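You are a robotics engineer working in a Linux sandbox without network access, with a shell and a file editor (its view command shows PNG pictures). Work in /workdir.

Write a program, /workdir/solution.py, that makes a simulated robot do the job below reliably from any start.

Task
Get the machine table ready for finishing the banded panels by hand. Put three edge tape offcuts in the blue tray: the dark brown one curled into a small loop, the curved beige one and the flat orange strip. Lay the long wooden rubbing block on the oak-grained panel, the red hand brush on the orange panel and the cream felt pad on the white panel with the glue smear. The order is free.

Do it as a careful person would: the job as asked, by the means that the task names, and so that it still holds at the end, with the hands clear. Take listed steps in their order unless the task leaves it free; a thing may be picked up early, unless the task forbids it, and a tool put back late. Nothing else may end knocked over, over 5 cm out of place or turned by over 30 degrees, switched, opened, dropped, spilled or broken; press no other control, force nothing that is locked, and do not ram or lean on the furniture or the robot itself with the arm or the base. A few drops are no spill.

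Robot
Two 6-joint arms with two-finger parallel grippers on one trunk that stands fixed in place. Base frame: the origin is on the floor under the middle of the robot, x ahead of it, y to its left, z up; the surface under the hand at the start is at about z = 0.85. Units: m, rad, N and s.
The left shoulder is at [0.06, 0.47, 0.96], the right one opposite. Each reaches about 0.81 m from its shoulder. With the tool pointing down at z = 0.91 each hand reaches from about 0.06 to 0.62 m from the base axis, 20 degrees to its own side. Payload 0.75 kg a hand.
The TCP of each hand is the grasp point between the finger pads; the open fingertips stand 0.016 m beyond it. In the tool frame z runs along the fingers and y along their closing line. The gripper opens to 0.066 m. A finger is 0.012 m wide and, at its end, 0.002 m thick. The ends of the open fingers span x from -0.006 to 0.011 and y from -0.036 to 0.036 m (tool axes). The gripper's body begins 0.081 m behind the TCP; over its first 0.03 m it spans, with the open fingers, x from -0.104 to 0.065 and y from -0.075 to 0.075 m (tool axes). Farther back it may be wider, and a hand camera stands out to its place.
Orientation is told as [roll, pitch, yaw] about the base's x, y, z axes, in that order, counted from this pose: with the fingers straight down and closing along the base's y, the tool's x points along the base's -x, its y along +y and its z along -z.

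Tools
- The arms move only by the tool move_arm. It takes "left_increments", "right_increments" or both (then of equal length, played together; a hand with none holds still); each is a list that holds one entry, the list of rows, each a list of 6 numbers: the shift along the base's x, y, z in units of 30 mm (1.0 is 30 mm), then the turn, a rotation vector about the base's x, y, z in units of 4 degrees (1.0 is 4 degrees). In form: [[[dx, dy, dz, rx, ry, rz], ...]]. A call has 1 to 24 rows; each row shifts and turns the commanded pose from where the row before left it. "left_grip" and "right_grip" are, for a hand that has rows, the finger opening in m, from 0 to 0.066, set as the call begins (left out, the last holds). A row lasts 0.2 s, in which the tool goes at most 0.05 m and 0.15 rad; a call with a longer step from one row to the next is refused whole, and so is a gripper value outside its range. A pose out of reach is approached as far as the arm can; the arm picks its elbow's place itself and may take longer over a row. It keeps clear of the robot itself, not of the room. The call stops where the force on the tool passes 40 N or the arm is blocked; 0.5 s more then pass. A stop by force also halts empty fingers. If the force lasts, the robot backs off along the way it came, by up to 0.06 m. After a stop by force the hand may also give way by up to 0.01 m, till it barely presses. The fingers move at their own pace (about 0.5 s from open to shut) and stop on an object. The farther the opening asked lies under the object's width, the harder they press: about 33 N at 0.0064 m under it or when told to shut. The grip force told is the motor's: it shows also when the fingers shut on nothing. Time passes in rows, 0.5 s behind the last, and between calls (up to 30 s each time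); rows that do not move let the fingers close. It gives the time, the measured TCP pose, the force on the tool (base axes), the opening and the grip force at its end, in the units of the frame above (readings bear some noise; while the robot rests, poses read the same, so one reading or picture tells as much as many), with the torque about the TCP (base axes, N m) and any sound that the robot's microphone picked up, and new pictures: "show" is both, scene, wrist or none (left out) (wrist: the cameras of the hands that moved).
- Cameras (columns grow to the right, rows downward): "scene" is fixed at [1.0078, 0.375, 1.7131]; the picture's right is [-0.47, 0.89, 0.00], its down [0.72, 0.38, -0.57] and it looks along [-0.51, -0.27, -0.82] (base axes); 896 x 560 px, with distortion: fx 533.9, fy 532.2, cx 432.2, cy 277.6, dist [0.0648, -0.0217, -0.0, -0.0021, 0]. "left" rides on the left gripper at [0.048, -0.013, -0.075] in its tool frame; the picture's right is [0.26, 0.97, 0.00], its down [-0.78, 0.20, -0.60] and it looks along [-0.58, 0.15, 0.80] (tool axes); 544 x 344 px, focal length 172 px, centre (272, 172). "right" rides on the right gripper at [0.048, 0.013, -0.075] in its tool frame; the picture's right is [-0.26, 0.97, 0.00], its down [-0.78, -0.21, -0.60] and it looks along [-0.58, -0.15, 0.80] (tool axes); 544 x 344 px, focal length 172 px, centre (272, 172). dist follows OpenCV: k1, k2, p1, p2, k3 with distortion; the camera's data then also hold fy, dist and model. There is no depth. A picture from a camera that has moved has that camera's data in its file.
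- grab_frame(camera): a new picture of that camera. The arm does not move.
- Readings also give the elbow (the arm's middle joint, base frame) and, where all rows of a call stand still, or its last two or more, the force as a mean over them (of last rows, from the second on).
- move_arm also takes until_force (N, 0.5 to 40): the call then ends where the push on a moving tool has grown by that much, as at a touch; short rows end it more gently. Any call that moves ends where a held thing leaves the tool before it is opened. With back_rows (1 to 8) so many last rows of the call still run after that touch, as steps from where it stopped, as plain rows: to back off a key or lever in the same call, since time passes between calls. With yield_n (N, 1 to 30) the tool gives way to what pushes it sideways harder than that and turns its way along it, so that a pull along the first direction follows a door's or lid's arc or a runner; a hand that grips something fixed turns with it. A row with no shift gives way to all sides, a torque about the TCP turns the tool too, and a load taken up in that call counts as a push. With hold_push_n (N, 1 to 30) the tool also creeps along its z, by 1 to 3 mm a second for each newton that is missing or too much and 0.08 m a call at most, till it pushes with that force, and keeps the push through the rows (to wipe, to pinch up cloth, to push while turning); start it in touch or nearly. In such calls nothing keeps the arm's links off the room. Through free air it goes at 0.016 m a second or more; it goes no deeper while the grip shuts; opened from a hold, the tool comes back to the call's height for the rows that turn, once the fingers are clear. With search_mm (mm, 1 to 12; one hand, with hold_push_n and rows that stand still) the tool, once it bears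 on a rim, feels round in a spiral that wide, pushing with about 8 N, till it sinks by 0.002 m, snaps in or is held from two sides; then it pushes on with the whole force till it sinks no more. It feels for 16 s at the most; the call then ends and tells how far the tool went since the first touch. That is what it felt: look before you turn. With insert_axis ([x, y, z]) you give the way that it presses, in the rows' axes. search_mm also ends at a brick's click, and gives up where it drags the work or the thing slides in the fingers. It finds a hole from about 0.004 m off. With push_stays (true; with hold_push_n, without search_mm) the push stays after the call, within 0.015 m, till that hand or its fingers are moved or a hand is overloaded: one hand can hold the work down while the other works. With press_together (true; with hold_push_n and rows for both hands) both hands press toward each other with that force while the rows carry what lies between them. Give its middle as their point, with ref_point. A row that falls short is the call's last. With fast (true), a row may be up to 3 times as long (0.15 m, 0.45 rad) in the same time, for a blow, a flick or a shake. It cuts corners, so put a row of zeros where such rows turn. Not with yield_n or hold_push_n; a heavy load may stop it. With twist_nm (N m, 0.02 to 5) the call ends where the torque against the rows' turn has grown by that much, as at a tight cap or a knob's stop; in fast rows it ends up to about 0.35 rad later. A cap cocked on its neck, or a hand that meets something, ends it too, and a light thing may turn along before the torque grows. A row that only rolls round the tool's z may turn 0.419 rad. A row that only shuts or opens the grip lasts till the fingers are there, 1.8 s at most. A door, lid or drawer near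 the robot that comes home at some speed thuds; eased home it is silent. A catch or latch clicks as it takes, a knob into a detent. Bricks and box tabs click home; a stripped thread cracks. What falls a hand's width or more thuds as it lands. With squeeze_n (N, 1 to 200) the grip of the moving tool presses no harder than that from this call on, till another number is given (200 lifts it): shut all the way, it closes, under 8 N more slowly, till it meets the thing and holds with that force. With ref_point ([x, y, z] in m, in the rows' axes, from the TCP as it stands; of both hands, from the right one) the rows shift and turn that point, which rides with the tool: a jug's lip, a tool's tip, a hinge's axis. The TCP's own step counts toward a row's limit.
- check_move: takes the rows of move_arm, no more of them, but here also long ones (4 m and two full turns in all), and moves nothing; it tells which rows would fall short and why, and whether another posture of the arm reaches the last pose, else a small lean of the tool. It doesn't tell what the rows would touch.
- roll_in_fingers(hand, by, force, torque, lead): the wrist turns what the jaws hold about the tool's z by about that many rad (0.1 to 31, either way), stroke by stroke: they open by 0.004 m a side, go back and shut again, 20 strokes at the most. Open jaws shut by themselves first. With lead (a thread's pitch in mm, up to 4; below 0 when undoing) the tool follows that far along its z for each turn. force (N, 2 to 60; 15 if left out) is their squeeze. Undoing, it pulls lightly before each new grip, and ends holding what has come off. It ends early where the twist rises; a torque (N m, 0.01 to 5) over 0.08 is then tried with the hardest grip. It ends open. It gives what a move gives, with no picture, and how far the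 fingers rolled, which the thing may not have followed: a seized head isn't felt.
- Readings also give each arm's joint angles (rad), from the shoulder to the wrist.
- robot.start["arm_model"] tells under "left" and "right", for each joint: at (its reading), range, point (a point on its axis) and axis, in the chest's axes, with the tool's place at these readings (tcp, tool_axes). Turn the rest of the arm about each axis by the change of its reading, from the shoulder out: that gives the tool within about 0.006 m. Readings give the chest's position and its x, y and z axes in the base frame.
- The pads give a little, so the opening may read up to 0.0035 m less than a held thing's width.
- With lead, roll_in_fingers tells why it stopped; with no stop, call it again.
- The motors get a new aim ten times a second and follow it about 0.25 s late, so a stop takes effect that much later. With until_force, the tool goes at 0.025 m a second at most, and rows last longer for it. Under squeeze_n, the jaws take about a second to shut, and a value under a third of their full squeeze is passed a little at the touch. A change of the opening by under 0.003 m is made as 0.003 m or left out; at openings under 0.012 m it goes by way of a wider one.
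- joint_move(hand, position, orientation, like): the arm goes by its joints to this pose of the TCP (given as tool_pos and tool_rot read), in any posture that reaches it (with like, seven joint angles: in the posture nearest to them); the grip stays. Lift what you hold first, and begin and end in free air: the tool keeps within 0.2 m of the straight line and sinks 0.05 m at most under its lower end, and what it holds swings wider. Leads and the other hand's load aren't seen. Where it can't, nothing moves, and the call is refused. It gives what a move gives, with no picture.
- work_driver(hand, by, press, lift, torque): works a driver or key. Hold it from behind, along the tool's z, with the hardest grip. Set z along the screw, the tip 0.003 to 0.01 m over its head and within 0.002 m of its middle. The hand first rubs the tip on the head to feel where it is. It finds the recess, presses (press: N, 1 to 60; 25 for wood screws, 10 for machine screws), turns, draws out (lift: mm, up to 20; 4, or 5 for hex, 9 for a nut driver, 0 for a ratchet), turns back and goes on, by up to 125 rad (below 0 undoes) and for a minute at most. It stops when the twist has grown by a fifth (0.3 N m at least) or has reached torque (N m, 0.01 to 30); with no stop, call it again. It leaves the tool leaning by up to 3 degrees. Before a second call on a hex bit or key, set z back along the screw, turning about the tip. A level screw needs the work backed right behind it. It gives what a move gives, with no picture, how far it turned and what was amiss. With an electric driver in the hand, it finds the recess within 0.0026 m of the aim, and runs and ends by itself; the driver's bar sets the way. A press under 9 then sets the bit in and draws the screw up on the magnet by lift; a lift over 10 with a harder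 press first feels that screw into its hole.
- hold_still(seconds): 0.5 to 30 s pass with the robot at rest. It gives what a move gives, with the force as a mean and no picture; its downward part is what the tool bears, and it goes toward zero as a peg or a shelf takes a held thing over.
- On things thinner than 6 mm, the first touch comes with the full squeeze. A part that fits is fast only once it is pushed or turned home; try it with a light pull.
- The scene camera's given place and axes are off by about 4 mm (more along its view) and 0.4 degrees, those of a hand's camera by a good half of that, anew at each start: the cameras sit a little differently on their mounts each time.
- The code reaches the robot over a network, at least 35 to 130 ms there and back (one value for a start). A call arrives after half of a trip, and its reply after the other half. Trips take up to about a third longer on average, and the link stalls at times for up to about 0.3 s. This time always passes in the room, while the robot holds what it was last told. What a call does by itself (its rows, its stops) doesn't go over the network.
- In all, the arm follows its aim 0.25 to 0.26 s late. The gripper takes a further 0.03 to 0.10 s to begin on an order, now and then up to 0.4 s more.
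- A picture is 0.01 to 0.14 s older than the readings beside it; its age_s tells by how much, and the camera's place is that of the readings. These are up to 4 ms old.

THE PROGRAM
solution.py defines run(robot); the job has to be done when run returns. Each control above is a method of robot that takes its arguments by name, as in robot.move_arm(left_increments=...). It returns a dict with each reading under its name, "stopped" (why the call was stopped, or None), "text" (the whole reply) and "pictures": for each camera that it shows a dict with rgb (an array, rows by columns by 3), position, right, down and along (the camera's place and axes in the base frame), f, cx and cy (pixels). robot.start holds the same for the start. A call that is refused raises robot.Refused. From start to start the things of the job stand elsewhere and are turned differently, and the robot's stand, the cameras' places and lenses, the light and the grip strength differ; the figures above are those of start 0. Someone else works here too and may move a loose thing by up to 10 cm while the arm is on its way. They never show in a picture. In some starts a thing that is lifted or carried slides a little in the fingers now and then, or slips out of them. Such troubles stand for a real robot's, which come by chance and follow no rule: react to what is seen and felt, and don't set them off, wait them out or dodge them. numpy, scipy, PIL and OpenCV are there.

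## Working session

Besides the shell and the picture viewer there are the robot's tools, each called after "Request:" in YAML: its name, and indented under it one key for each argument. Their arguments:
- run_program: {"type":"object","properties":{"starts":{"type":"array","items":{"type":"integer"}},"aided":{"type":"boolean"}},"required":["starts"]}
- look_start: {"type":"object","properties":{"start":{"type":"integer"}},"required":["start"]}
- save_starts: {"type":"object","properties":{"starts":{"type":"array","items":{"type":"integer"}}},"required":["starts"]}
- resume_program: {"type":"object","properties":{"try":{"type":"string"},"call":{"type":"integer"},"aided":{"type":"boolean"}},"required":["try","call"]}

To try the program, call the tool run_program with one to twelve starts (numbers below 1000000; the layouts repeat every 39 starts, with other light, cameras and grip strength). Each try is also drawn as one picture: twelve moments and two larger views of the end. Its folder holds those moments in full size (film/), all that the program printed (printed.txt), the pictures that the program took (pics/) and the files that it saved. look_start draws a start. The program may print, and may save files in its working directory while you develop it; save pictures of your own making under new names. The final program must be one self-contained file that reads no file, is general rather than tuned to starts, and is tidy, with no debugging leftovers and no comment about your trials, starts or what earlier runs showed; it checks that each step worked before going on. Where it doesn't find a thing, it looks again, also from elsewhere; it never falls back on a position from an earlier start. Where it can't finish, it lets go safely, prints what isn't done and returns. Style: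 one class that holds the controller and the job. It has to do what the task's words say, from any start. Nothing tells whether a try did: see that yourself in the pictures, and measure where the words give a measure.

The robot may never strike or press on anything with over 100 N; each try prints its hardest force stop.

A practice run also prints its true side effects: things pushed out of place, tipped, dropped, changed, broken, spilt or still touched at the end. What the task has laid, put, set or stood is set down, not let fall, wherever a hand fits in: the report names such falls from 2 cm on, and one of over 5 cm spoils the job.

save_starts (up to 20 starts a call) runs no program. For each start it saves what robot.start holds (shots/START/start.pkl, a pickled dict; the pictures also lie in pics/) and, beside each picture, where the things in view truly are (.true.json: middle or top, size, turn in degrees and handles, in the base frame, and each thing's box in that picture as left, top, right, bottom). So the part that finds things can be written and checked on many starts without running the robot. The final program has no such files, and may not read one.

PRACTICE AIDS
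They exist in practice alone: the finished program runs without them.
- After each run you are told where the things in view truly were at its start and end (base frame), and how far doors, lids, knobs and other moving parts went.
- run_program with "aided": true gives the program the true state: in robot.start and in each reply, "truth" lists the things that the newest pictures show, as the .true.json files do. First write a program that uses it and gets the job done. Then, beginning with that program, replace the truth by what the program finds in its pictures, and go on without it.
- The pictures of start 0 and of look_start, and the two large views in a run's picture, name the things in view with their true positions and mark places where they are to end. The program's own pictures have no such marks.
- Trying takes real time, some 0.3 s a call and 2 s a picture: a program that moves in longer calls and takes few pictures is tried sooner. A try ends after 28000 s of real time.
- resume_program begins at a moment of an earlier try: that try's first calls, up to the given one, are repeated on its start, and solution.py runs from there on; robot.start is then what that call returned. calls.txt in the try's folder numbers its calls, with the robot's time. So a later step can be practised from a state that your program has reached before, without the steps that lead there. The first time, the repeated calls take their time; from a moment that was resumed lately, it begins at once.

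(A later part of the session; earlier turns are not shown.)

```bash
cd /workdir; ls; ls src dev; wc -l src/*.py; cat src/build.sh
```

```text
dev
pics
runs
shots
solution.py
src
start0
view
dev:
__pycache__
base.py
clus.py
colstat.py
exp.py
find.py
fitshape.py
job.py
kin.py
layouts.pkl
m1.py
m2.py
m3.py
m4.py
mk.py
rp.py
shapes.py
sheet.py
src_014
t1.py
t10.py
t11.py
t2.py
t3.py
t4.py
t5.py
t6.py
t7.py
t8.py
t9.py
tj.py
tr.py
truth.py
u1.py
u2.py
u3.py
u4.py
u5.py
u6.py
v1.py
v2.py
v3.py
v4.py
v5.py
v6.py
v7.py
vis.py

src:
build.sh
debug.py
p1.py
p2.py
p3.py
p4.py
p5.py
  110 src/debug.py
  265 src/p1.py
  302 src/p2.py
  149 src/p3.py
  122 src/p4.py
  510 src/p5.py
 1458 total
#!/bin/sh
cd /workdir/src; cat p[0-9].py > ../dev/job.py
if [ "$1" = debug ]; then cat ../dev/job.py debug.py > ../solution.py; fi
if [ "$1" = final ]; then cp ../dev/job.py ../solution.py; fi
```

```bash
cd /workdir; cat src/p5.py
```

```text
# ---------------------------------------------------------------- the job

STILL = [0.0] * 6
ROW_UNITS = np.repeat([0.03, 4 * DEG], 3)
PARKING = {'left': tool_pose(0.3, 0.4, 1.06, -35 * DEG, 30 * DEG), 'right': tool_pose(0.3, -0.4, 1.06, 35 * DEG, 30 * DEG)}
VIEWPOINTS = [(0.42, -0.2), (0.42, 0.15), (0.27, 0.05), (0.27, -0.2), (0.3, 0.35), (0.55, -0.3), (0.55, 0.3)]
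WIDE_OPEN = 0.066
MOST_TRIES = 6
HIGHEST_COST = 45  # a dearer plan would bump into something


class Job:
    """The controller for both arms, and the job that it does with them.

    A step that does not work out raises RuntimeError; the job then looks round and plans anew.
    """

    def __init__(self, robot):
        self.robot, self.reply = robot, robot.start
        self.error = {hand: np.zeros(6) for hand in SHOULDERS}  # from the tool's read pose to its seen one
        self.lead = {hand: np.zeros(6) for hand in SHOULDERS}  # how far the aim runs ahead of each joint
        self.mounts, self.table_tints = {}, {}
        self.scene_camera = self.edge = self.held = None
        self.clutter = np.full(GRID.shape[:2], TABLE, np.float32)
        self.things, self.laid = {}, set()
        self.seen = dict.fromkeys(SHAPES, 0.0)  # each thing's best merit since the last look round
        self.tries = dict.fromkeys(GOALS, 0)

    # ------------------------------------------------------------ moving

    def reading(self, hand):
        rotation = Rotation.from_euler('xyz', self.reply[hand + '_tool_rot']).as_matrix() @ DOWN
        return pose(rotation, self.reply[hand + '_tool_pos'])

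    def tool(self, hand):
        return nudged(self.reading(hand), self.error[hand])

    def width(self, hand):
        return self.reply[hand + '_width']

    def carried_points(self, hand, opening=None):
        """Points on the hand and under its load, in the tool's axes."""
        load = [apply(self.held.grip, self.held.thing.shape.underside)] if self.held and self.held.hand == hand else []
        return np.vstack([hand_points(opening or self.width(hand))] + load)

    def command(self, hand, rows, grip=None, **options):
        """Send rows of steps, in m and rad, and keep track of what the hand holds."""
        if grip is not None:
            options[hand + '_grip'] = float(min(grip, WIDE_OPEN))
        for first in range(0, len(rows), 24):
            options[hand + '_increments'] = [(np.array(rows[first:first + 24]) / ROW_UNITS).tolist()]
            try:
                self.reply = self.robot.move_arm(**options)
            except self.robot.Refused as refusal:
                raise RuntimeError(f'a move was refused: {refusal}') from refusal
            if self.held:
                self.held.thing.pose = self.tool(self.held.hand) @ self.held.grip
            if self.reply['stopped']:
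                self.lead[hand] = np.zeros(6)
                if 'left the tool' in self.reply['stopped']:
                    if not self.held:
                        return
                    self.forget_load()
                raise RuntimeError(self.reply['stopped'])

    def follow(self, hand, frames, **options):
        """Take the tool through the poses, each joint's aim leading it by its stiction."""
        joints = joints_for(hand, self.reading(hand))[0]
        aim, rows = frame_for(hand, joints + self.lead[hand]), []
        for frame in frames:
            change = (joints_for(hand, nudged(frame, -self.error[hand]))[0] - joints + np.pi) % (2 * np.pi) - np.pi
            joints = joints + change
            self.lead[hand] = np.clip(self.lead[hand] + 8 * change, -STICTION, STICTION)
            for ahead in line(aim, frame_for(hand, joints + self.lead[hand]), 0.045, 0.14):
                rows.append(between(aim, ahead))
                aim = ahead
        self.command(hand, rows, **options)

    def settle(self, hand, target, rounds=4, shift=0.002):
        """Go straight to the target and correct what is missing, but do not lean on what is touched."""
        for _ in range(rounds):
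            self.follow(hand, line(self.tool(hand), target, 0.012, 0.06))
            if near_to(self.tool(hand), target, shift, 0.02) or self.reply[hand + '_contact_force'][2] > 14:
                break

    def rise(self, hand, height):
        self.settle(hand, raised(self.tool(hand), height), 2, 0.006)

    def travel(self, hand, target, opening=None):
        """Go over everything in the way to above the target: a load as low as is safe, an empty hand well clear."""
        start = self.tool(hand)
        first, last = (joints_for(hand, nudged(frame, -self.error[hand]))[0] for frame in (start, target))
        count = int(max(abs(last - first) * [24, 16, 10, 9, 9, 9])) + 2
        frames = np.array([nudged(frame_for(hand, joints), self.error[hand]) for joints in np.linspace(first, last, count)])
        cloud = apply(frames, self.carried_points(hand, opening))
        lowest = cloud[..., 2].min(axis=1)
        heights = cv2.dilate(height_map(self.resting(), self.clutter), np.ones((17, 17)))
        margins = 0.028 + 0.1 * np.linalg.norm(cloud[..., :2] - frames[:, None, :2, 3], axis=2)
        level = (lowest + (heights[cells(cloud)] + margins - cloud[..., 2]).max(axis=1)).max()
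        if not self.held:
            level = max(level, TABLE + 0.11)
        frames = raised(frames, np.maximum(level - lowest, 0))
        self.follow(hand, line(start, frames[0]) + list(frames[1:]), grip=opening)
        self.settle(hand, frames[-1], 1)

    def park(self, hand):
        if not near_to(self.tool(hand), PARKING[hand], 0.04, 0.2):
            self.travel(hand, PARKING[hand], WIDE_OPEN)

    def make_way_for(self, hand):
        self.park('left' if hand == 'right' else 'right')

    # ------------------------------------------------------------ seeing

    def resting(self, but=None):
        return [thing for thing in self.things.values()
                if thing.name != but and not (self.held and thing is self.held.thing)]

    def fingers(self, hand, tool):
        return [body(f'finger {side}', FINGERS[side], tool @ pose(position=(0, side * self.width(hand) / 2, 0)))
                for side in FINGERS]

    def fit(self, view, camera_play=(0.0, 0.0), limit=0.0):
        """Fit the camera and the resting things to the view, and look nearby for those that have moved."""
        things, expected = self.resting(), view.pose
        for second_round in (False, True):
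            view.pose, before = expected, [thing.pose for thing in things]
            sharp = [np.linalg.norm(thing.pose[:3, 3] - view.pose[:3, 3]) < 0.003 * view.focal[0] for thing in things]
            for thing, is_sharp in zip(things, sharp):
                thing.play = is_sharp * (level_play(0.002, 0.012) if thing.name in SUPPORTS else level_play(0.005, 0.08))
            locate_camera(view, things, camera_play, limit)
            moved = False
            for thing, frame, is_sharp in zip(things, before, sharp):
                if thing.match < 0.4:
                    thing.pose = frame
                if thing.match < 0.55 and thing.share > 0.3 and is_sharp and not second_round:
                    moved |= self.find(thing.name, view, thing.match + 0.15, thing.pose)
            if not moved:
                break
        for thing in things:
            self.seen[thing.name] = max(self.seen[thing.name], merit_of(thing))

    def find(self, name, view, least=0.0, near=None, thorough=False):
        """Search the view for a fit of the thing with at least that merit. What lies on a support goes along with it."""
        found = search(view, name, self.resting(but=name), near, thorough)
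        if not found or merit_of(found) < least or self.clutter[cells(found.pose[:3, 3])] > TABLE + 0.06:
            return False
        thing = self.things.setdefault(name, found)
        if merit_of(found) < 0.62 + 0.25 * ramp(np.linalg.norm(found.pose[:2, 3] - thing.pose[:2, 3]), 0.12, 0.3):
            return False
        if found.shape.period == np.pi and found.pose[:3, 0] @ thing.pose[:3, 0] < 0:
            found.pose = found.pose @ flat(0, 0, np.pi)
        for other in self.resting(but=name):
            if GOALS.get(other.name) == name and self.is_done(other.name):
                other.pose = found.pose @ np.linalg.inv(thing.pose) @ other.pose
        vars(thing).update(vars(found))
        self.seen[name] = merit_of(found)
        return True

    def overview(self):
        """Bring the things and the table's edge up to date with the fixed camera."""
        picture = self.robot.grab_frame(camera='scene')['pictures']['scene']
        if self.scene_camera is None:
            view = make_view(picture, camera_pose(picture))
            for name in list(SUPPORTS) + ['brush', 'block']:
                self.find(name, view)
            for thing in self.resting():
                thing.play = level_play(0.03, 0.05)
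            refine(view, self.resting(), [], (0.008, 0.01))
            self.scene_camera = view.pose
        view = make_view(picture, self.scene_camera, self.things.values())
        self.fit(view)
        self.edge = body('edge', None, find_edge(view, flat(0.26, 0, 0, TABLE), 0.14, 0.35, 8 * DEG)[0])
        return view

    def hand_view(self, hand, **options):
        """A new view from the hand's camera, in which the fingers and their load count as hidden."""
        self.command(hand, [STILL], show='wrist', **options)
        picture, reading = self.reply['pictures'][hand], self.reading(hand)
        if hand not in self.mounts:
            view = make_view(picture, camera_pose(picture))
            refine(view, self.fingers(hand, reading), [], (0.002, 0.001), (8, 5, 3, 3))
            self.mounts[hand] = np.linalg.inv(reading) @ view.pose
        view = make_view(picture, self.tool(hand) @ self.mounts[hand], self.things.values(), self.table_tints.get(hand))
        self.table_tints[hand] = view.table
        view.clear *= 1 - cv2.dilate(silhouettes(view, self.fingers(hand, self.tool(hand))), np.ones((5, 5)))
        if self.held:
            self.see_load(view)
            view.clear *= 1 - cv2.dilate(silhouettes(view, [self.held.thing]), np.ones((15, 15)))
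        return view

    def look(self, hand, **options):
        """See with the hand's camera where the hand, the things round it and its load are."""
        first = hand not in self.mounts
        view = self.hand_view(hand, **options)
        self.fit(view, (0.015 if first else 0.005, 0.03), (8 if first else 5) * DEG)
        self.correct(hand, view.pose @ np.linalg.inv(self.mounts[hand]))
        return view

    def correct(self, hand, tool):
        """Take that pose as the tool's true one."""
        self.error[hand] = between(self.reading(hand), tool)
        if self.held:
            self.held.thing.pose = self.tool(self.held.hand) @ self.held.grip

    def see_load(self, view):
        """See how the held thing sits in the fingers: it can slide and swing between them."""
        thing, tool = self.held.thing, self.tool(self.held.hand)
        thing.pose, thing.play = tool @ self.held.grip, np.zeros((6, 6))
        refine(view, [thing], [], spans=(3,))
        unmoved = thing.match
        shifts, spins = tool[:3, :3] * (0.006, 0.001, 0.005), tool[:3, :3] * (0.04, thing.shape.swing, 0.04)
        thing.play = np.block([[shifts, np.cross(spins.T, thing.pose[:3, 3] - tool[:3, 3]).T], [np.zeros((3, 3)), spins]])
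        refine(view, [thing], [], spans=(12, 9, 6, 4, 3, 3))
        if thing.match > max(0.5, unmoved + 0.12):
            self.held.grip = np.linalg.inv(tool) @ thing.pose
        thing.pose, thing.match = tool @ self.held.grip, max(thing.match, unmoved)

    def survey(self):
        """Park both hands and find all things, looking from more places while any are in doubt."""
        first = not self.mounts
        self.seen = dict.fromkeys(SHAPES, 0.0)
        for hand in SHOULDERS:
            self.park(hand)
        views = [self.overview()]
        if first:
            self.find_doubtful(views)
        views += [self.look(hand) for hand in SHOULDERS]
        if first:
            self.align_to_hands(views)
        self.find_doubtful(views[1:] if first else views)
        self.clutter = clutter_heights(views, self.resting(), self.edge.pose)
        self.find_doubtful(views, thorough=True)
        for thing in self.resting():
            if thing.name in self.doubtful():
                self.find_doubtful([self.look_from_above(*thing.pose[:2, 3])], thorough=True)
        for x, y in VIEWPOINTS:
            if any(self.seen[name] < 0.55 and name not in self.laid for name in self.doubtful()):
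                self.find_doubtful([self.look_from_above(x, y)], thorough=True)

    def doubtful(self):
        return [name for name, merit in self.seen.items() if merit < (0.35 if name in self.laid else 0.72)]

    def find_doubtful(self, views, thorough=False):
        for name in SHAPES:
            for view in views:
                if name in self.doubtful():
                    near = self.things[name].pose if name in self.laid else None
                    self.find(name, view, self.seen[name] + 0.05, near, thorough)

    def look_from_above(self, x, y):
        hand = 'left' if y > 0 else 'right'
        away = np.array([x, y]) - SHOULDERS[hand][:2]
        x, y = SHOULDERS[hand][:2] + unit(away) * np.clip(np.linalg.norm(away) + 0.01, 0.3, 0.66)
        self.make_way_for(hand)
        self.travel(hand, tool_pose(x, y, TABLE + 0.14, np.arctan2(away[1], away[0]),
                                    35 * DEG * ramp(np.linalg.norm(away), 0.4, 0.66)), WIDE_OPEN)
        return self.look(hand)

    def align_to_hands(self, views):
        """Shift all that was seen so that it agrees with the hands' readings, which are truer than the fixed camera."""
        shift = -np.mean(list(self.error.values()), axis=0) * (1, 1, 0, 0, 0, 0)
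        for item in self.resting() + views + [self.edge]:
            item.pose = nudged(item.pose, shift)
        self.scene_camera = views[0].pose
        self.error = {hand: error + shift for hand, error in self.error.items()}

    # ------------------------------------------------------------ handling

    def choices(self, thing):
        """The spots on the thing's goal and, for when those are out of reach, on the table."""
        goal, heights = self.things[GOALS[thing.name]], height_map(self.resting(but=thing.name), self.clutter)
        shared = thing.name in ('curve', 'loop') and not self.laid & {'curve', 'loop'}
        return [spots_on(goal, thing, heights, shared), spots_on_table(self.edge, goal, thing, heights)]

    def plan(self, thing):
        """How to take the thing. The flat strip can only be taken where it overhangs, so it is first slid there."""
        heights, holds = height_map(self.resting(but=thing.name), self.clutter), thing.shape.holds
        if thing.name == 'strip':
            holds = holds[apply(np.linalg.inv(self.edge.pose) @ thing.pose, at_height(holds[:, :2], 0))[:, 0] < -0.008]
            if not len(holds):
                return plan_slide(thing, self.edge, heights)
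        ways = grasps(thing, holds, thing.shape.tips, distance_field(heights, thing.pose[2, 3]))
        return plan_carry(thing, ways, self.choices(thing))

    def reach_for(self, thing, way, short=0.0):
        """Bring the open fingers round the thing, correcting by sight on the way down."""
        hand, planned = way.hand, thing.pose
        self.make_way_for(hand)
        self.travel(hand, planned @ way.grasp, way.opening)
        above = thing.shape.size[2] + 0.016 - (way.grasp @ np.r_[FINGERTIP, 1])[2]
        for height in (above, above, short):
            self.look(hand)
            if thing.match < 0.4 or thing.share < 0.15:
                raise RuntimeError(f'the {thing.name} is not where it was seen')
            if not near_to(planned, thing.pose, 0.012, 0.2):
                raise RuntimeError(f'the {thing.name} has moved')
            if near_to(self.tool(hand), raised(thing.pose @ way.grasp, above), 0.004, 0.04):
                height = short
            self.settle(hand, raised(thing.pose @ way.grasp, height))
            if height == short:
                break
        if (abs(between(self.tool(hand), raised(thing.pose @ way.grasp, short))[:3]) > (0.01, 0.01, 0.007)).any():
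            raise RuntimeError(f'the fingers did not get round the {thing.name}')

    def close_on(self, thing, way, opening, **options):
        """Shut the fingers, which brings the thing to the middle between them."""
        self.command(way.hand, [STILL] * 4, grip=opening, squeeze_n=thing.shape.squeeze, **options)
        width, force = self.width(way.hand), self.reply[way.hand + '_finger_force']
        if (width < opening + 0.0006 and force < 0.8) if opening else width < 0.7 * thing.shape.width - 0.001:
            raise RuntimeError(f'the fingers shut beside the {thing.name}')
        missed = np.linalg.inv(self.tool(way.hand)) @ thing.pose @ way.grasp
        grip = pose(position=missed[:3, 3] * (1, 0, 1)) @ np.linalg.inv(way.grasp)
        self.held = SimpleNamespace(hand=way.hand, thing=thing, grip=grip)
        self.laid.discard(thing.name)

    def forget_load(self):
        """The thing has left the fingers and should lie level below where it was."""
        thing, self.held = self.held.thing, None
        x, y = thing.pose[:2, 3]
        thing.pose = flat(x, y, yaw_of(thing.pose), floor_height(self.resting(), thing.pose[None, :3, 3])[0])

    def release(self):
        hand, form = self.held.hand, self.held.thing.shape
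        self.forget_load()
        self.command(hand, [STILL] * 3, grip=max(self.width(hand), form.width) + 0.012)
        self.rise(hand, form.size[2] + 0.045)

    def put_down_here(self):
        """Lower the held thing on to whatever is under it, and let go."""
        hand = self.held.hand
        points = apply(self.tool(hand), self.carried_points(hand))
        gap = (points[:, 2] - height_map(self.resting(), self.clutter)[cells(points)]).min()
        self.settle(hand, raised(self.tool(hand), -max(gap, 0)))
        self.release()

    def pick(self, thing, way):
        self.reach_for(thing, way)
        self.close_on(thing, way, thing.shape.shut)
        floor = thing.pose[2, 3]
        for _ in range(3):  # a thing that swings in the fingers is slow to come clear
            self.rise(way.hand, 0.03)
            self.look(way.hand)
            if apply(thing.pose, thing.shape.underside)[:, 2].min() > floor + 0.012:
                break
        if thing.match < 0.4 and self.width(way.hand) < 0.001:
            self.release()
            raise RuntimeError(f'the {thing.name} is not in the fingers')

    def lay(self):
        """Carry the held thing to its goal and set it down there."""
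        hand, thing, grip = self.held.hand, self.held.thing, self.held.grip
        spot = plan_laying(self.held, self.tool(hand), self.choices(thing))
        if not np.isfinite(spot.cost):
            self.put_down_here()
            raise RuntimeError(f'there is no place within reach for the {thing.name}')
        base, planned = spot.base, spot.base.pose
        self.travel(hand, planned @ spot.local @ np.linalg.inv(grip))
        for height in (0.016, 0.002 if base.name == 'tray' else -0.001):
            self.look(hand)
            if (base.share > 0.15 and base.match < 0.4) or not near_to(planned, base.pose, 0.012, 0.1):
                raise RuntimeError(f'the {base.name} has moved')
            if not near_to(grip, self.held.grip, 0.012, 0.2):
                raise RuntimeError(f'the {thing.name} has shifted in the fingers')
            target = base.pose @ spot.local @ np.linalg.inv(self.held.grip)
            lowest = apply(target, self.carried_points(hand))[:, 2].min()
            target = raised(target, TABLE + SUPPORTS.get(base.name, 0) + height - lowest)
            self.settle(hand, target)
        if not near_to(self.tool(hand), target, 0.012, 0.15):
            raise RuntimeError(f'the {thing.name} did not get down to its place')
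        self.laid.add(thing.name)
        self.release()
        self.look(hand)
        if thing.match < 0.3:
            raise RuntimeError(f'the {thing.name} is not seen where it was laid')

    def slide(self, strip, plan):
        """Guide the strip between the fingertips, which stay on the table, until it overhangs the edge."""
        hand, gently = plan.way.hand, {'hold_push_n': 5}
        self.reach_for(strip, plan.way, short=0.002)
        self.command(hand, [STILL] * 4, **gently)
        self.close_on(strip, plan.way, 0.0205, **gently)
        via, end = plan.stops
        try:
            for stop in [via, nudged(end, np.r_[0.025 * self.edge.pose[:3, 0], 0, 0, 0])] + 4 * [end]:
                step = between(strip.pose, stop) * (1, 1, 0, 0, 0, 1)
                if abs(step[0]) < 0.003 and abs(step[1]) < 0.01 and abs(step[5]) < 0.15:
                    continue
                frames = [self.tool(hand)] + [frame @ np.linalg.inv(self.held.grip)
                                              for frame in line(strip.pose, nudged(strip.pose, step), 0.01)]
                self.command(hand, [between(*pair) for pair in zip(frames, frames[1:])], **gently)
                self.watch_slide(hand, **gently)
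        finally:
            self.lead[hand] = np.zeros(6)
            if self.held:
                self.release()
        self.look(hand)

    def watch_slide(self, hand, **options):
        """See that the strip is still between the fingertips, and that the table's edge is no nearer than thought."""
        strip = self.held.thing
        inward, along = (np.linalg.inv(self.edge.pose) @ strip.pose)[:2, 3]
        if inward > 0.08:
            self.look(hand, **options)
        else:
            tips = apply(self.tool(hand), finger_points(self.width(hand)))
            self.correct(hand, raised(self.tool(hand), TABLE - tips[:, 2].min()))
            expected = self.edge.pose @ flat(0, along, 0)
            found, clearness = find_edge(self.hand_view(hand, **options), expected, 0.025, 0.15, 4 * DEG)
            nearer = (np.linalg.inv(expected) @ found)[0, 3] - 0.004  # its lit front can make it seem farther
            if clearness > 0.35 and nearer > 0:
                self.correct(hand, pose(position=-nearer * expected[:3, 0]) @ self.tool(hand))
        if strip.match < 0.45:
            raise RuntimeError('the strip did not come along')

    # ------------------------------------------------------------ the whole job

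    def is_done(self, name):
        if name not in self.things or GOALS[name] not in self.things or (name not in self.laid and name != 'strip'):
            return False
        thing, goal = self.things[name], self.things[GOALS[name]]
        return inset(goal, apply(thing.pose, thing.shape.foot)).min() > (-0.004 if goal.name == 'tray' else -0.025)

    def open_steps(self):
        return [name for name, goal in GOALS.items() if min(self.seen[name], self.seen[goal]) > 0.4
                and not self.is_done(name) and self.tries[name] < MOST_TRIES]

    def next_step(self):
        """The first thing that is easy to get at, else the easiest; one that has failed often waits its turn."""
        self.overview()
        options = []
        for name in self.open_steps():
            plan = self.plan(self.things[name])
            options.append((plan.cost + 3 * max(self.tries[name] - 2, 0), name, plan))
            if options[-1][0] < 8:
                break
        return min(options, key=lambda option: option[0], default=(0, None, None))[1:]

    def work(self):
        """Do one step: lay what is held, or else slide or take the next thing."""
        if self.held:
            name = self.held.thing.name
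            self.tries[name] += 0.5
            self.lay() if self.tries[name] < MOST_TRIES + 2 else self.put_down_here()
            return
        name, plan = self.next_step()
        if name:
            self.tries[name] += 0.5
            if plan.cost > HIGHEST_COST:
                self.tries[name] += 2
                raise RuntimeError(f'there is no safe way to get at the {name}')
            if hasattr(plan, 'stops'):
                self.slide(self.things[name], plan)
            else:
                self.pick(self.things[name], plan.way)

    def recover(self):
        """Get clear after a step that failed, and see how things stand."""
        if self.held:
            self.rise(self.held.hand, 0.01)
            self.overview()
            self.look(self.held.hand)
            return
        self.lift_hands()
        self.survey()

    def lift_hands(self):
        for hand in SHOULDERS:
            if self.tool(hand)[2, 3] < TABLE + 0.11:
                self.command(hand, [STILL] * 3, grip=self.width(hand) + 0.016)
                self.rise(hand, TABLE + 0.13 - self.tool(hand)[2, 3])

    def run(self):
        step = self.survey
        for _ in range(120):
            try:
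                step()
            except RuntimeError as trouble:
                print(f'Trying again: {trouble}.')
                step = self.recover
                continue
            if self.held or self.open_steps():
                step = self.work
            elif step == self.work:
                step = self.survey
            else:
                break
        self.finish()

    def finish(self):
        """Leave the hands empty and clear, and tell what is not done."""
        try:
            if self.held:
                self.put_down_here()
            self.lift_hands()
            for hand in SHOULDERS:
                self.park(hand)
        except RuntimeError as trouble:
            print(f'The hands could not be parked: {trouble}.')
        for name, goal in GOALS.items():
            if not self.is_done(name):
                print(f'Not done: the {name} has not been laid {"in" if goal == "tray" else "on"} the {goal}.')
            elif self.seen[name] < 0.35:
                print(f'Not confirmed: the {name} was laid, but is not seen at the end.')
        if all(self.is_done(name) and self.seen[name] >= 0.35 for name in GOALS):
            print('Done: all six things are seen in their places.')


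def run(robot):
    Job(robot).run()
```

```bash
cd /workdir; cat src/p1.py
```

```text
"""Put three edge tape offcuts in the tray and lay block, brush and pad on their panels.

Things are found by fitting their known shapes to the colour edges in the pictures. The same fit
tells where a hand's camera, and so the hand, truly is among them, which the joints do not.
"""
from copy import copy
from types import SimpleNamespace

import cv2
import numpy as np
from scipy.spatial import ConvexHull
from scipy.spatial.transform import Rotation

TABLE = 0.85
UP = np.array([0.0, 0.0, 1.0])
DEG = np.pi / 180
GOALS = {'brush': 'orange panel', 'block': 'oak panel', 'pad': 'white panel',
         'strip': 'tray', 'curve': 'tray', 'loop': 'tray'}
SUPPORTS = {'tray': 0.005, 'orange panel': 0.018, 'oak panel': 0.018, 'white panel': 0.018}  # floor heights


# ---------------------------------------------------------------- poses (4 x 4)

def pose(rotation=np.eye(3), position=(0, 0, 0)):
    out = np.eye(4)
    out[:3, :3], out[:3, 3] = rotation, position
    return out


def turn(vector):
    return Rotation.from_rotvec(vector).as_matrix()


def flat(x, y, yaw, z=0.0):
    """A level pose, or one for each entry where arrays are given."""
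    x, y, yaw, z = np.broadcast_arrays(x, y, yaw, z)
    out = np.tile(np.eye(4), x.shape + (1, 1))
    out[..., 0, 0] = out[..., 1, 1] = np.cos(yaw)
    out[..., 1, 0], out[..., 0, 1] = np.sin(yaw), -np.sin(yaw)
    out[..., :3, 3] = np.stack([x, y, z], axis=-1)
    return out


def raised(frames, height):
    return flat(0, 0, 0, height) @ frames


def apply(frames, points):
    return points @ np.swapaxes(frames[..., :3, :3], -1, -2) + frames[..., None, :3, 3]


def nudged(frame, step):
    """The frame shifted by step[:3] and turned about its own origin by step[3:]."""
    return pose(turn(step[3:]) @ frame[:3, :3], frame[:3, 3] + step[:3])


def between(start, end):
    """The step that nudges start into end."""
    spin = Rotation.from_matrix(end[:3, :3] @ start[:3, :3].T).as_rotvec()
    return np.r_[end[:3, 3] - start[:3, 3], spin]


def yaw_of(frames):
    return np.arctan2(frames[..., 1, 0], frames[..., 0, 0])


def unit(vectors):
    return vectors / (np.linalg.norm(vectors, axis=-1, keepdims=True) + 1e-12)


def ramp(values, low, high):
    return np.clip((values - low) / (high - low), 0, 1)


def line(start, end, stride=0.02, spin=0.08):
    """Poses along the straight way to the end."""
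    step = between(start, end)
    count = int(max(np.linalg.norm(step[:3]) / stride, np.linalg.norm(step[3:]) / spin)) + 1
    return [nudged(start, step * (k + 1) / count) for k in range(count)]


def near_to(first, second, shift, spin):
    step = between(first, second)
    return np.linalg.norm(step[:3]) < shift and np.linalg.norm(step[3:]) < spin


def combinations(*ranges):
    return np.stack(np.meshgrid(*ranges, indexing='ij'), axis=-1).reshape(-1, len(ranges))


# ---------------------------------------------------------------- shapes, made of convex parts

def rounded(length, width, radius, steps):
    """The outline of a rectangle with round corners."""
    points = []
    for k, signs in enumerate(((1, 1), (-1, 1), (-1, -1), (1, -1))):
        angles = (k + np.linspace(0, 1, steps)) * np.pi / 2
        middle = np.array([length / 2 - radius, width / 2 - radius]) * signs
        points.extend(middle + radius * np.c_[np.cos(angles), np.sin(angles)])
    return np.array(points)


def at_height(outline, z):
    return np.concatenate([outline, np.zeros_like(outline[..., :1]) + z], axis=-1)


def prism(outline, bottom, top):
    return np.vstack([at_height(outline, bottom), at_height(outline, top)])


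def slab(length, width, bottom, top, bevel=0.0):
    return np.vstack([prism(rounded(length - 2 * bevel, width - 2 * bevel, 0, 1), bottom, top),
                      prism(rounded(length, width, bevel, 2), bottom + bevel, top - bevel)])


def wall(line, height, thickness):
    """A thin upright wall along a line, one part for each of its stretches."""
    side = unit(np.gradient(line, axis=0)) @ np.array([[0, 1], [-1, 0]]) * thickness / 2
    return [prism(np.vstack([(line + side)[k:k + 2], (line - side)[k:k + 2]]), 0, height)
            for k in range(len(line) - 1)]


def bar(*sections):
    """A bar along x through bevelled sections (x, width, bottom, top, bevel)."""
    return np.array([(x, y, z + (bottom + top) / 2) for x, width, bottom, top, bevel in sections
                     for y, z in rounded(width, top - bottom, bevel, 2)])


def underside(solids):
    """Points along the lower edges of the solids."""
    points = []
    for solid in solids:
        ring = at_height(solid[ConvexHull(solid[:, :2]).vertices, :2], solid[:, 2].min())
        for start, end in zip(ring, np.roll(ring, -1, axis=0)):
            points.extend(np.linspace(start, end, int(np.linalg.norm(end - start) / 0.015) + 2))
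    return np.array(points)[np.unique(np.round(np.array(points) / 0.004), axis=0, return_index=True)[1]]


def shape(colour, parts, plain=(), period=np.pi, swing=0.15, shut=0.0, squeeze=200, **grip):
    """A shape whose parts show the colour, while its plain parts only take up room.

    swing: how freely a fit may pitch it between the fingers. shut, squeeze: the opening to shut to and
    the most force. grip: holds (rows of x, y, yaw, cost), the fingertips' height there, the width
    between the fingers, and the openings to come with, widest first.
    """
    solids = list(parts) + list(plain)
    faces = [np.unique(ConvexHull(part).equations.round(6), axis=0) for part in solids]
    planes = np.array([np.resize(face, (max(map(len, faces)), 4)) for face in faces])
    points = np.unique(np.vstack(solids).round(5), axis=0)
    lower = underside(solids)
    return SimpleNamespace(colour=colour, parts=list(parts), solids=solids, planes=planes, period=period,
                           size=np.ptp(points, axis=0), underside=lower, foot=lower[lower[:, 2] < 0.002],
                           swing=swing, shut=shut, squeeze=squeeze, **grip)


def holds_along(places, middle=0.0, cost=15.0):
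    return np.array([(x, 0, 0, cost * abs(x - middle)) for x in places])


def curled_tape(colour, line, height, period, holds):
    """Tape standing on its edge, held by its wall at the line's points named in holds, each at a cost."""
    heading = np.gradient(line, axis=0)
    rows = [(*line[k], np.arctan2(heading[k, 1], heading[k, 0]), cost) for k, cost in holds.items()]
    return shape(colour, wall(line, height, 0.001), period=period, swing=0.02, holds=np.array(rows), tips=0.005,
                 width=0.001, openings=(0.022, 0.013))


def toppled(form, side, **grip):
    """The shape lying on one of its long sides."""
    rolled = pose(turn([side * np.pi / 2, 0, 0]))
    rolled[1, 3] = -apply(rolled, form.solids[0])[:, 1].mean()
    rolled[2, 3] = -apply(rolled, np.vstack(form.solids))[:, 2].min()
    solids = [apply(rolled, solid) for solid in form.solids]
    return shape(form.colour, solids[:len(form.parts)], solids[len(form.parts):], form.period, form.swing, **grip)


def make_shapes():
    """For each thing, the ways in which it can lie; the usual one comes first."""
    rim = rounded(0.167, 0.117, 0.009, 3)
    lap, bow = np.linspace(0, 2 * np.pi, 21), np.linspace(-0.833, 0.833, 11)
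    handle = bar((-0.138, 0.0174, 0.0574, 0.075, 0.004), (0, 0.0214, 0.047, 0.068, 0.005))
    back = bar((-0.0195, 0.0334, 0.045, 0.0595, 0.003), (0.107, 0.0334, 0.045, 0.0595, 0.003),
               (0.1405, 0.026, 0.046, 0.059, 0.003))
    bristles = bar((-0.012, 0.032, 0, 0.045, 0.001), (0.135, 0.032, 0, 0.045, 0.001))
    brush = shape('red', [handle, back], [bristles], 2 * np.pi, tips=0.042, width=0.033, openings=(0.06, 0.048),
                  holds=holds_along([-0.003, 0.01, 0.025, 0.04, 0.055, 0.07, 0.085], 0.025))
    pad = shape('cream', [slab(0.0845, 0.0545, 0, 0.025, 0.003)], holds=holds_along([-0.015, 0, 0.015]),
                tips=0.006, width=0.0545, openings=(0.066,), swing=0.02, squeeze=12)
    curve = curled_tape('beige', np.c_[0.075 * np.sin(bow), 0.075 * np.cos(bow) - 0.0628], 0.022, 2 * np.pi,
                        {2: 0.6, 3: 0.3, 4: 0.1, 5: 0, 6: 0.1, 7: 0.3, 8: 0.6})
    by_edges = {'width': 0.022, 'openings': (0.04, 0.034), 'shut': 0.0195}
    return {
        'tray': [shape('blue', wall(np.vstack([rim, rim[:1]]), 0.045, 0.002) + [prism(rim, 0, 0.004)])],
        'orange panel': [shape('warm', [slab(0.3, 0.17, 0, 0.018)])],
        'oak panel': [shape('wood', [slab(0.26, 0.14, 0, 0.018)])],
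        'white panel': [shape('white', [slab(0.28, 0.16, 0.0175, 0.018)], [slab(0.279, 0.159, 0, 0.0175)])],
        'brush': [brush] + [toppled(brush, side, holds=holds_along([-0.032, -0.045]), tips=0.005, width=0.021,
                                    openings=(0.05, 0.036)) for side in (-1, 1)],
        'block': [shape('wood', [slab(0.17, 0.0315, 0, 0.032, 0.001)], holds=holds_along(np.arange(-3, 4) * 0.015),
                        tips=0.008, width=0.0315, openings=(0.058, 0.044))],
        'pad': [pad, toppled(pad, 1, holds=pad.holds, tips=0.025, width=0.025, openings=(0.05, 0.038), squeeze=12)],
        'strip': [shape('orange', [slab(0.07, 0.022, 0, 0.001)], holds=holds_along([-0.027, 0.027], cost=0),
                        tips=-0.006, **by_edges)],
        'loop': [curled_tape('brown', np.c_[0.0445 * np.cos(lap), 0.0247 * np.sin(lap)], 0.018, np.pi,
                             {k + half: abs(k - 5) / 4 for half in (0, 10) for k in range(3, 8)})],
        'curve': [curve, toppled(curve, 1, holds=holds_along([-0.012, 0, 0.012]), tips=0.014, **by_edges),
                  toppled(curve, -1, holds=holds_along([-0.038, 0.038], cost=0), tips=0.003, **by_edges)],
    }


def finger_shape(side):
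    """One finger, in the tool's axes with the gripper shut."""
    tip = at_height(rounded(0.0098, 0.0018, 0, 1) + (0.0033, 0.0009), 0.016)
    root = at_height(np.array([(0.02, 0.024), (-0.016, 0.024), (-0.02, 0.0045), (0.02, 0)]), -0.04)
    waist = 0.65 * tip + 0.35 * root
    knuckle = np.array([(x, y, z) for y in (0, 0.03) for x, z in (
        (-0.019, -0.04), (0.023, -0.038), (0.032, -0.048), (0.032, -0.072), (-0.021, -0.058), (-0.012, -0.072))])
    parts = [(part + (0, 0.0003, 0)) * (1, side, 1) for part in (np.vstack([tip, waist]), np.vstack([waist, root]), knuckle)]
    return shape('black', parts[:1], parts[1:])


SHAPES = make_shapes()
FINGERS = {side: finger_shape(side) for side in (-1, 1)}


def level_play(shift, spin):
    return np.diag([shift, shift, 0, 0, 0, spin])


def body(name, form, frame):
    """A shape at a pose, which a fit may move by about its play.

    The fit tells what share of its outline is seen, how long that is in the picture, and how well it matches.
    """
    return SimpleNamespace(name=name, shape=form, pose=frame, play=np.zeros((6, 6)), share=0.0, extent=0.0, match=0.0)


def pierced(thing, eye, points, reach, solids=slice(None), margin=0.0):
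    """Which sight lines from the eye pass through the thing, up to reach times the way to the points."""
    inverse = np.linalg.inv(thing.pose)
    start, rays = inverse[:3] @ np.r_[eye, 1], (points - eye) @ inverse[:3, :3].T
    planes = thing.shape.planes[solids]
    room = margin - planes[..., :3] @ start - planes[..., 3]
    rate = (rays @ planes[..., :3].reshape(-1, 3).T).reshape(len(rays), *room.shape)
    crossing = room / np.where(abs(rate) < 1e-12, 1e-12, rate)
    enter = np.where(rate <= -1e-12, crossing, 0).max(axis=2)
    leave = np.where(rate > -1e-12, crossing, reach).min(axis=2)
    return (np.maximum(enter, 0) < np.minimum(leave, reach)).any(axis=1)


def inset(support, points):
    """How far the points lie inside the support's outline."""
    local = apply(np.linalg.inv(support.pose), points)
    return (support.shape.size[:2] / 2 - abs(local[..., :2])).min(axis=-1)


def floor_height(things, points):
    """The height of the table, panel or tray floor under each point."""
    heights = np.full(points.shape[:-1], TABLE)
    for thing in things:
        if thing.name in SUPPORTS:
            heights[inset(thing, points) > 0] = TABLE + SUPPORTS[thing.name]
    return heights
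```

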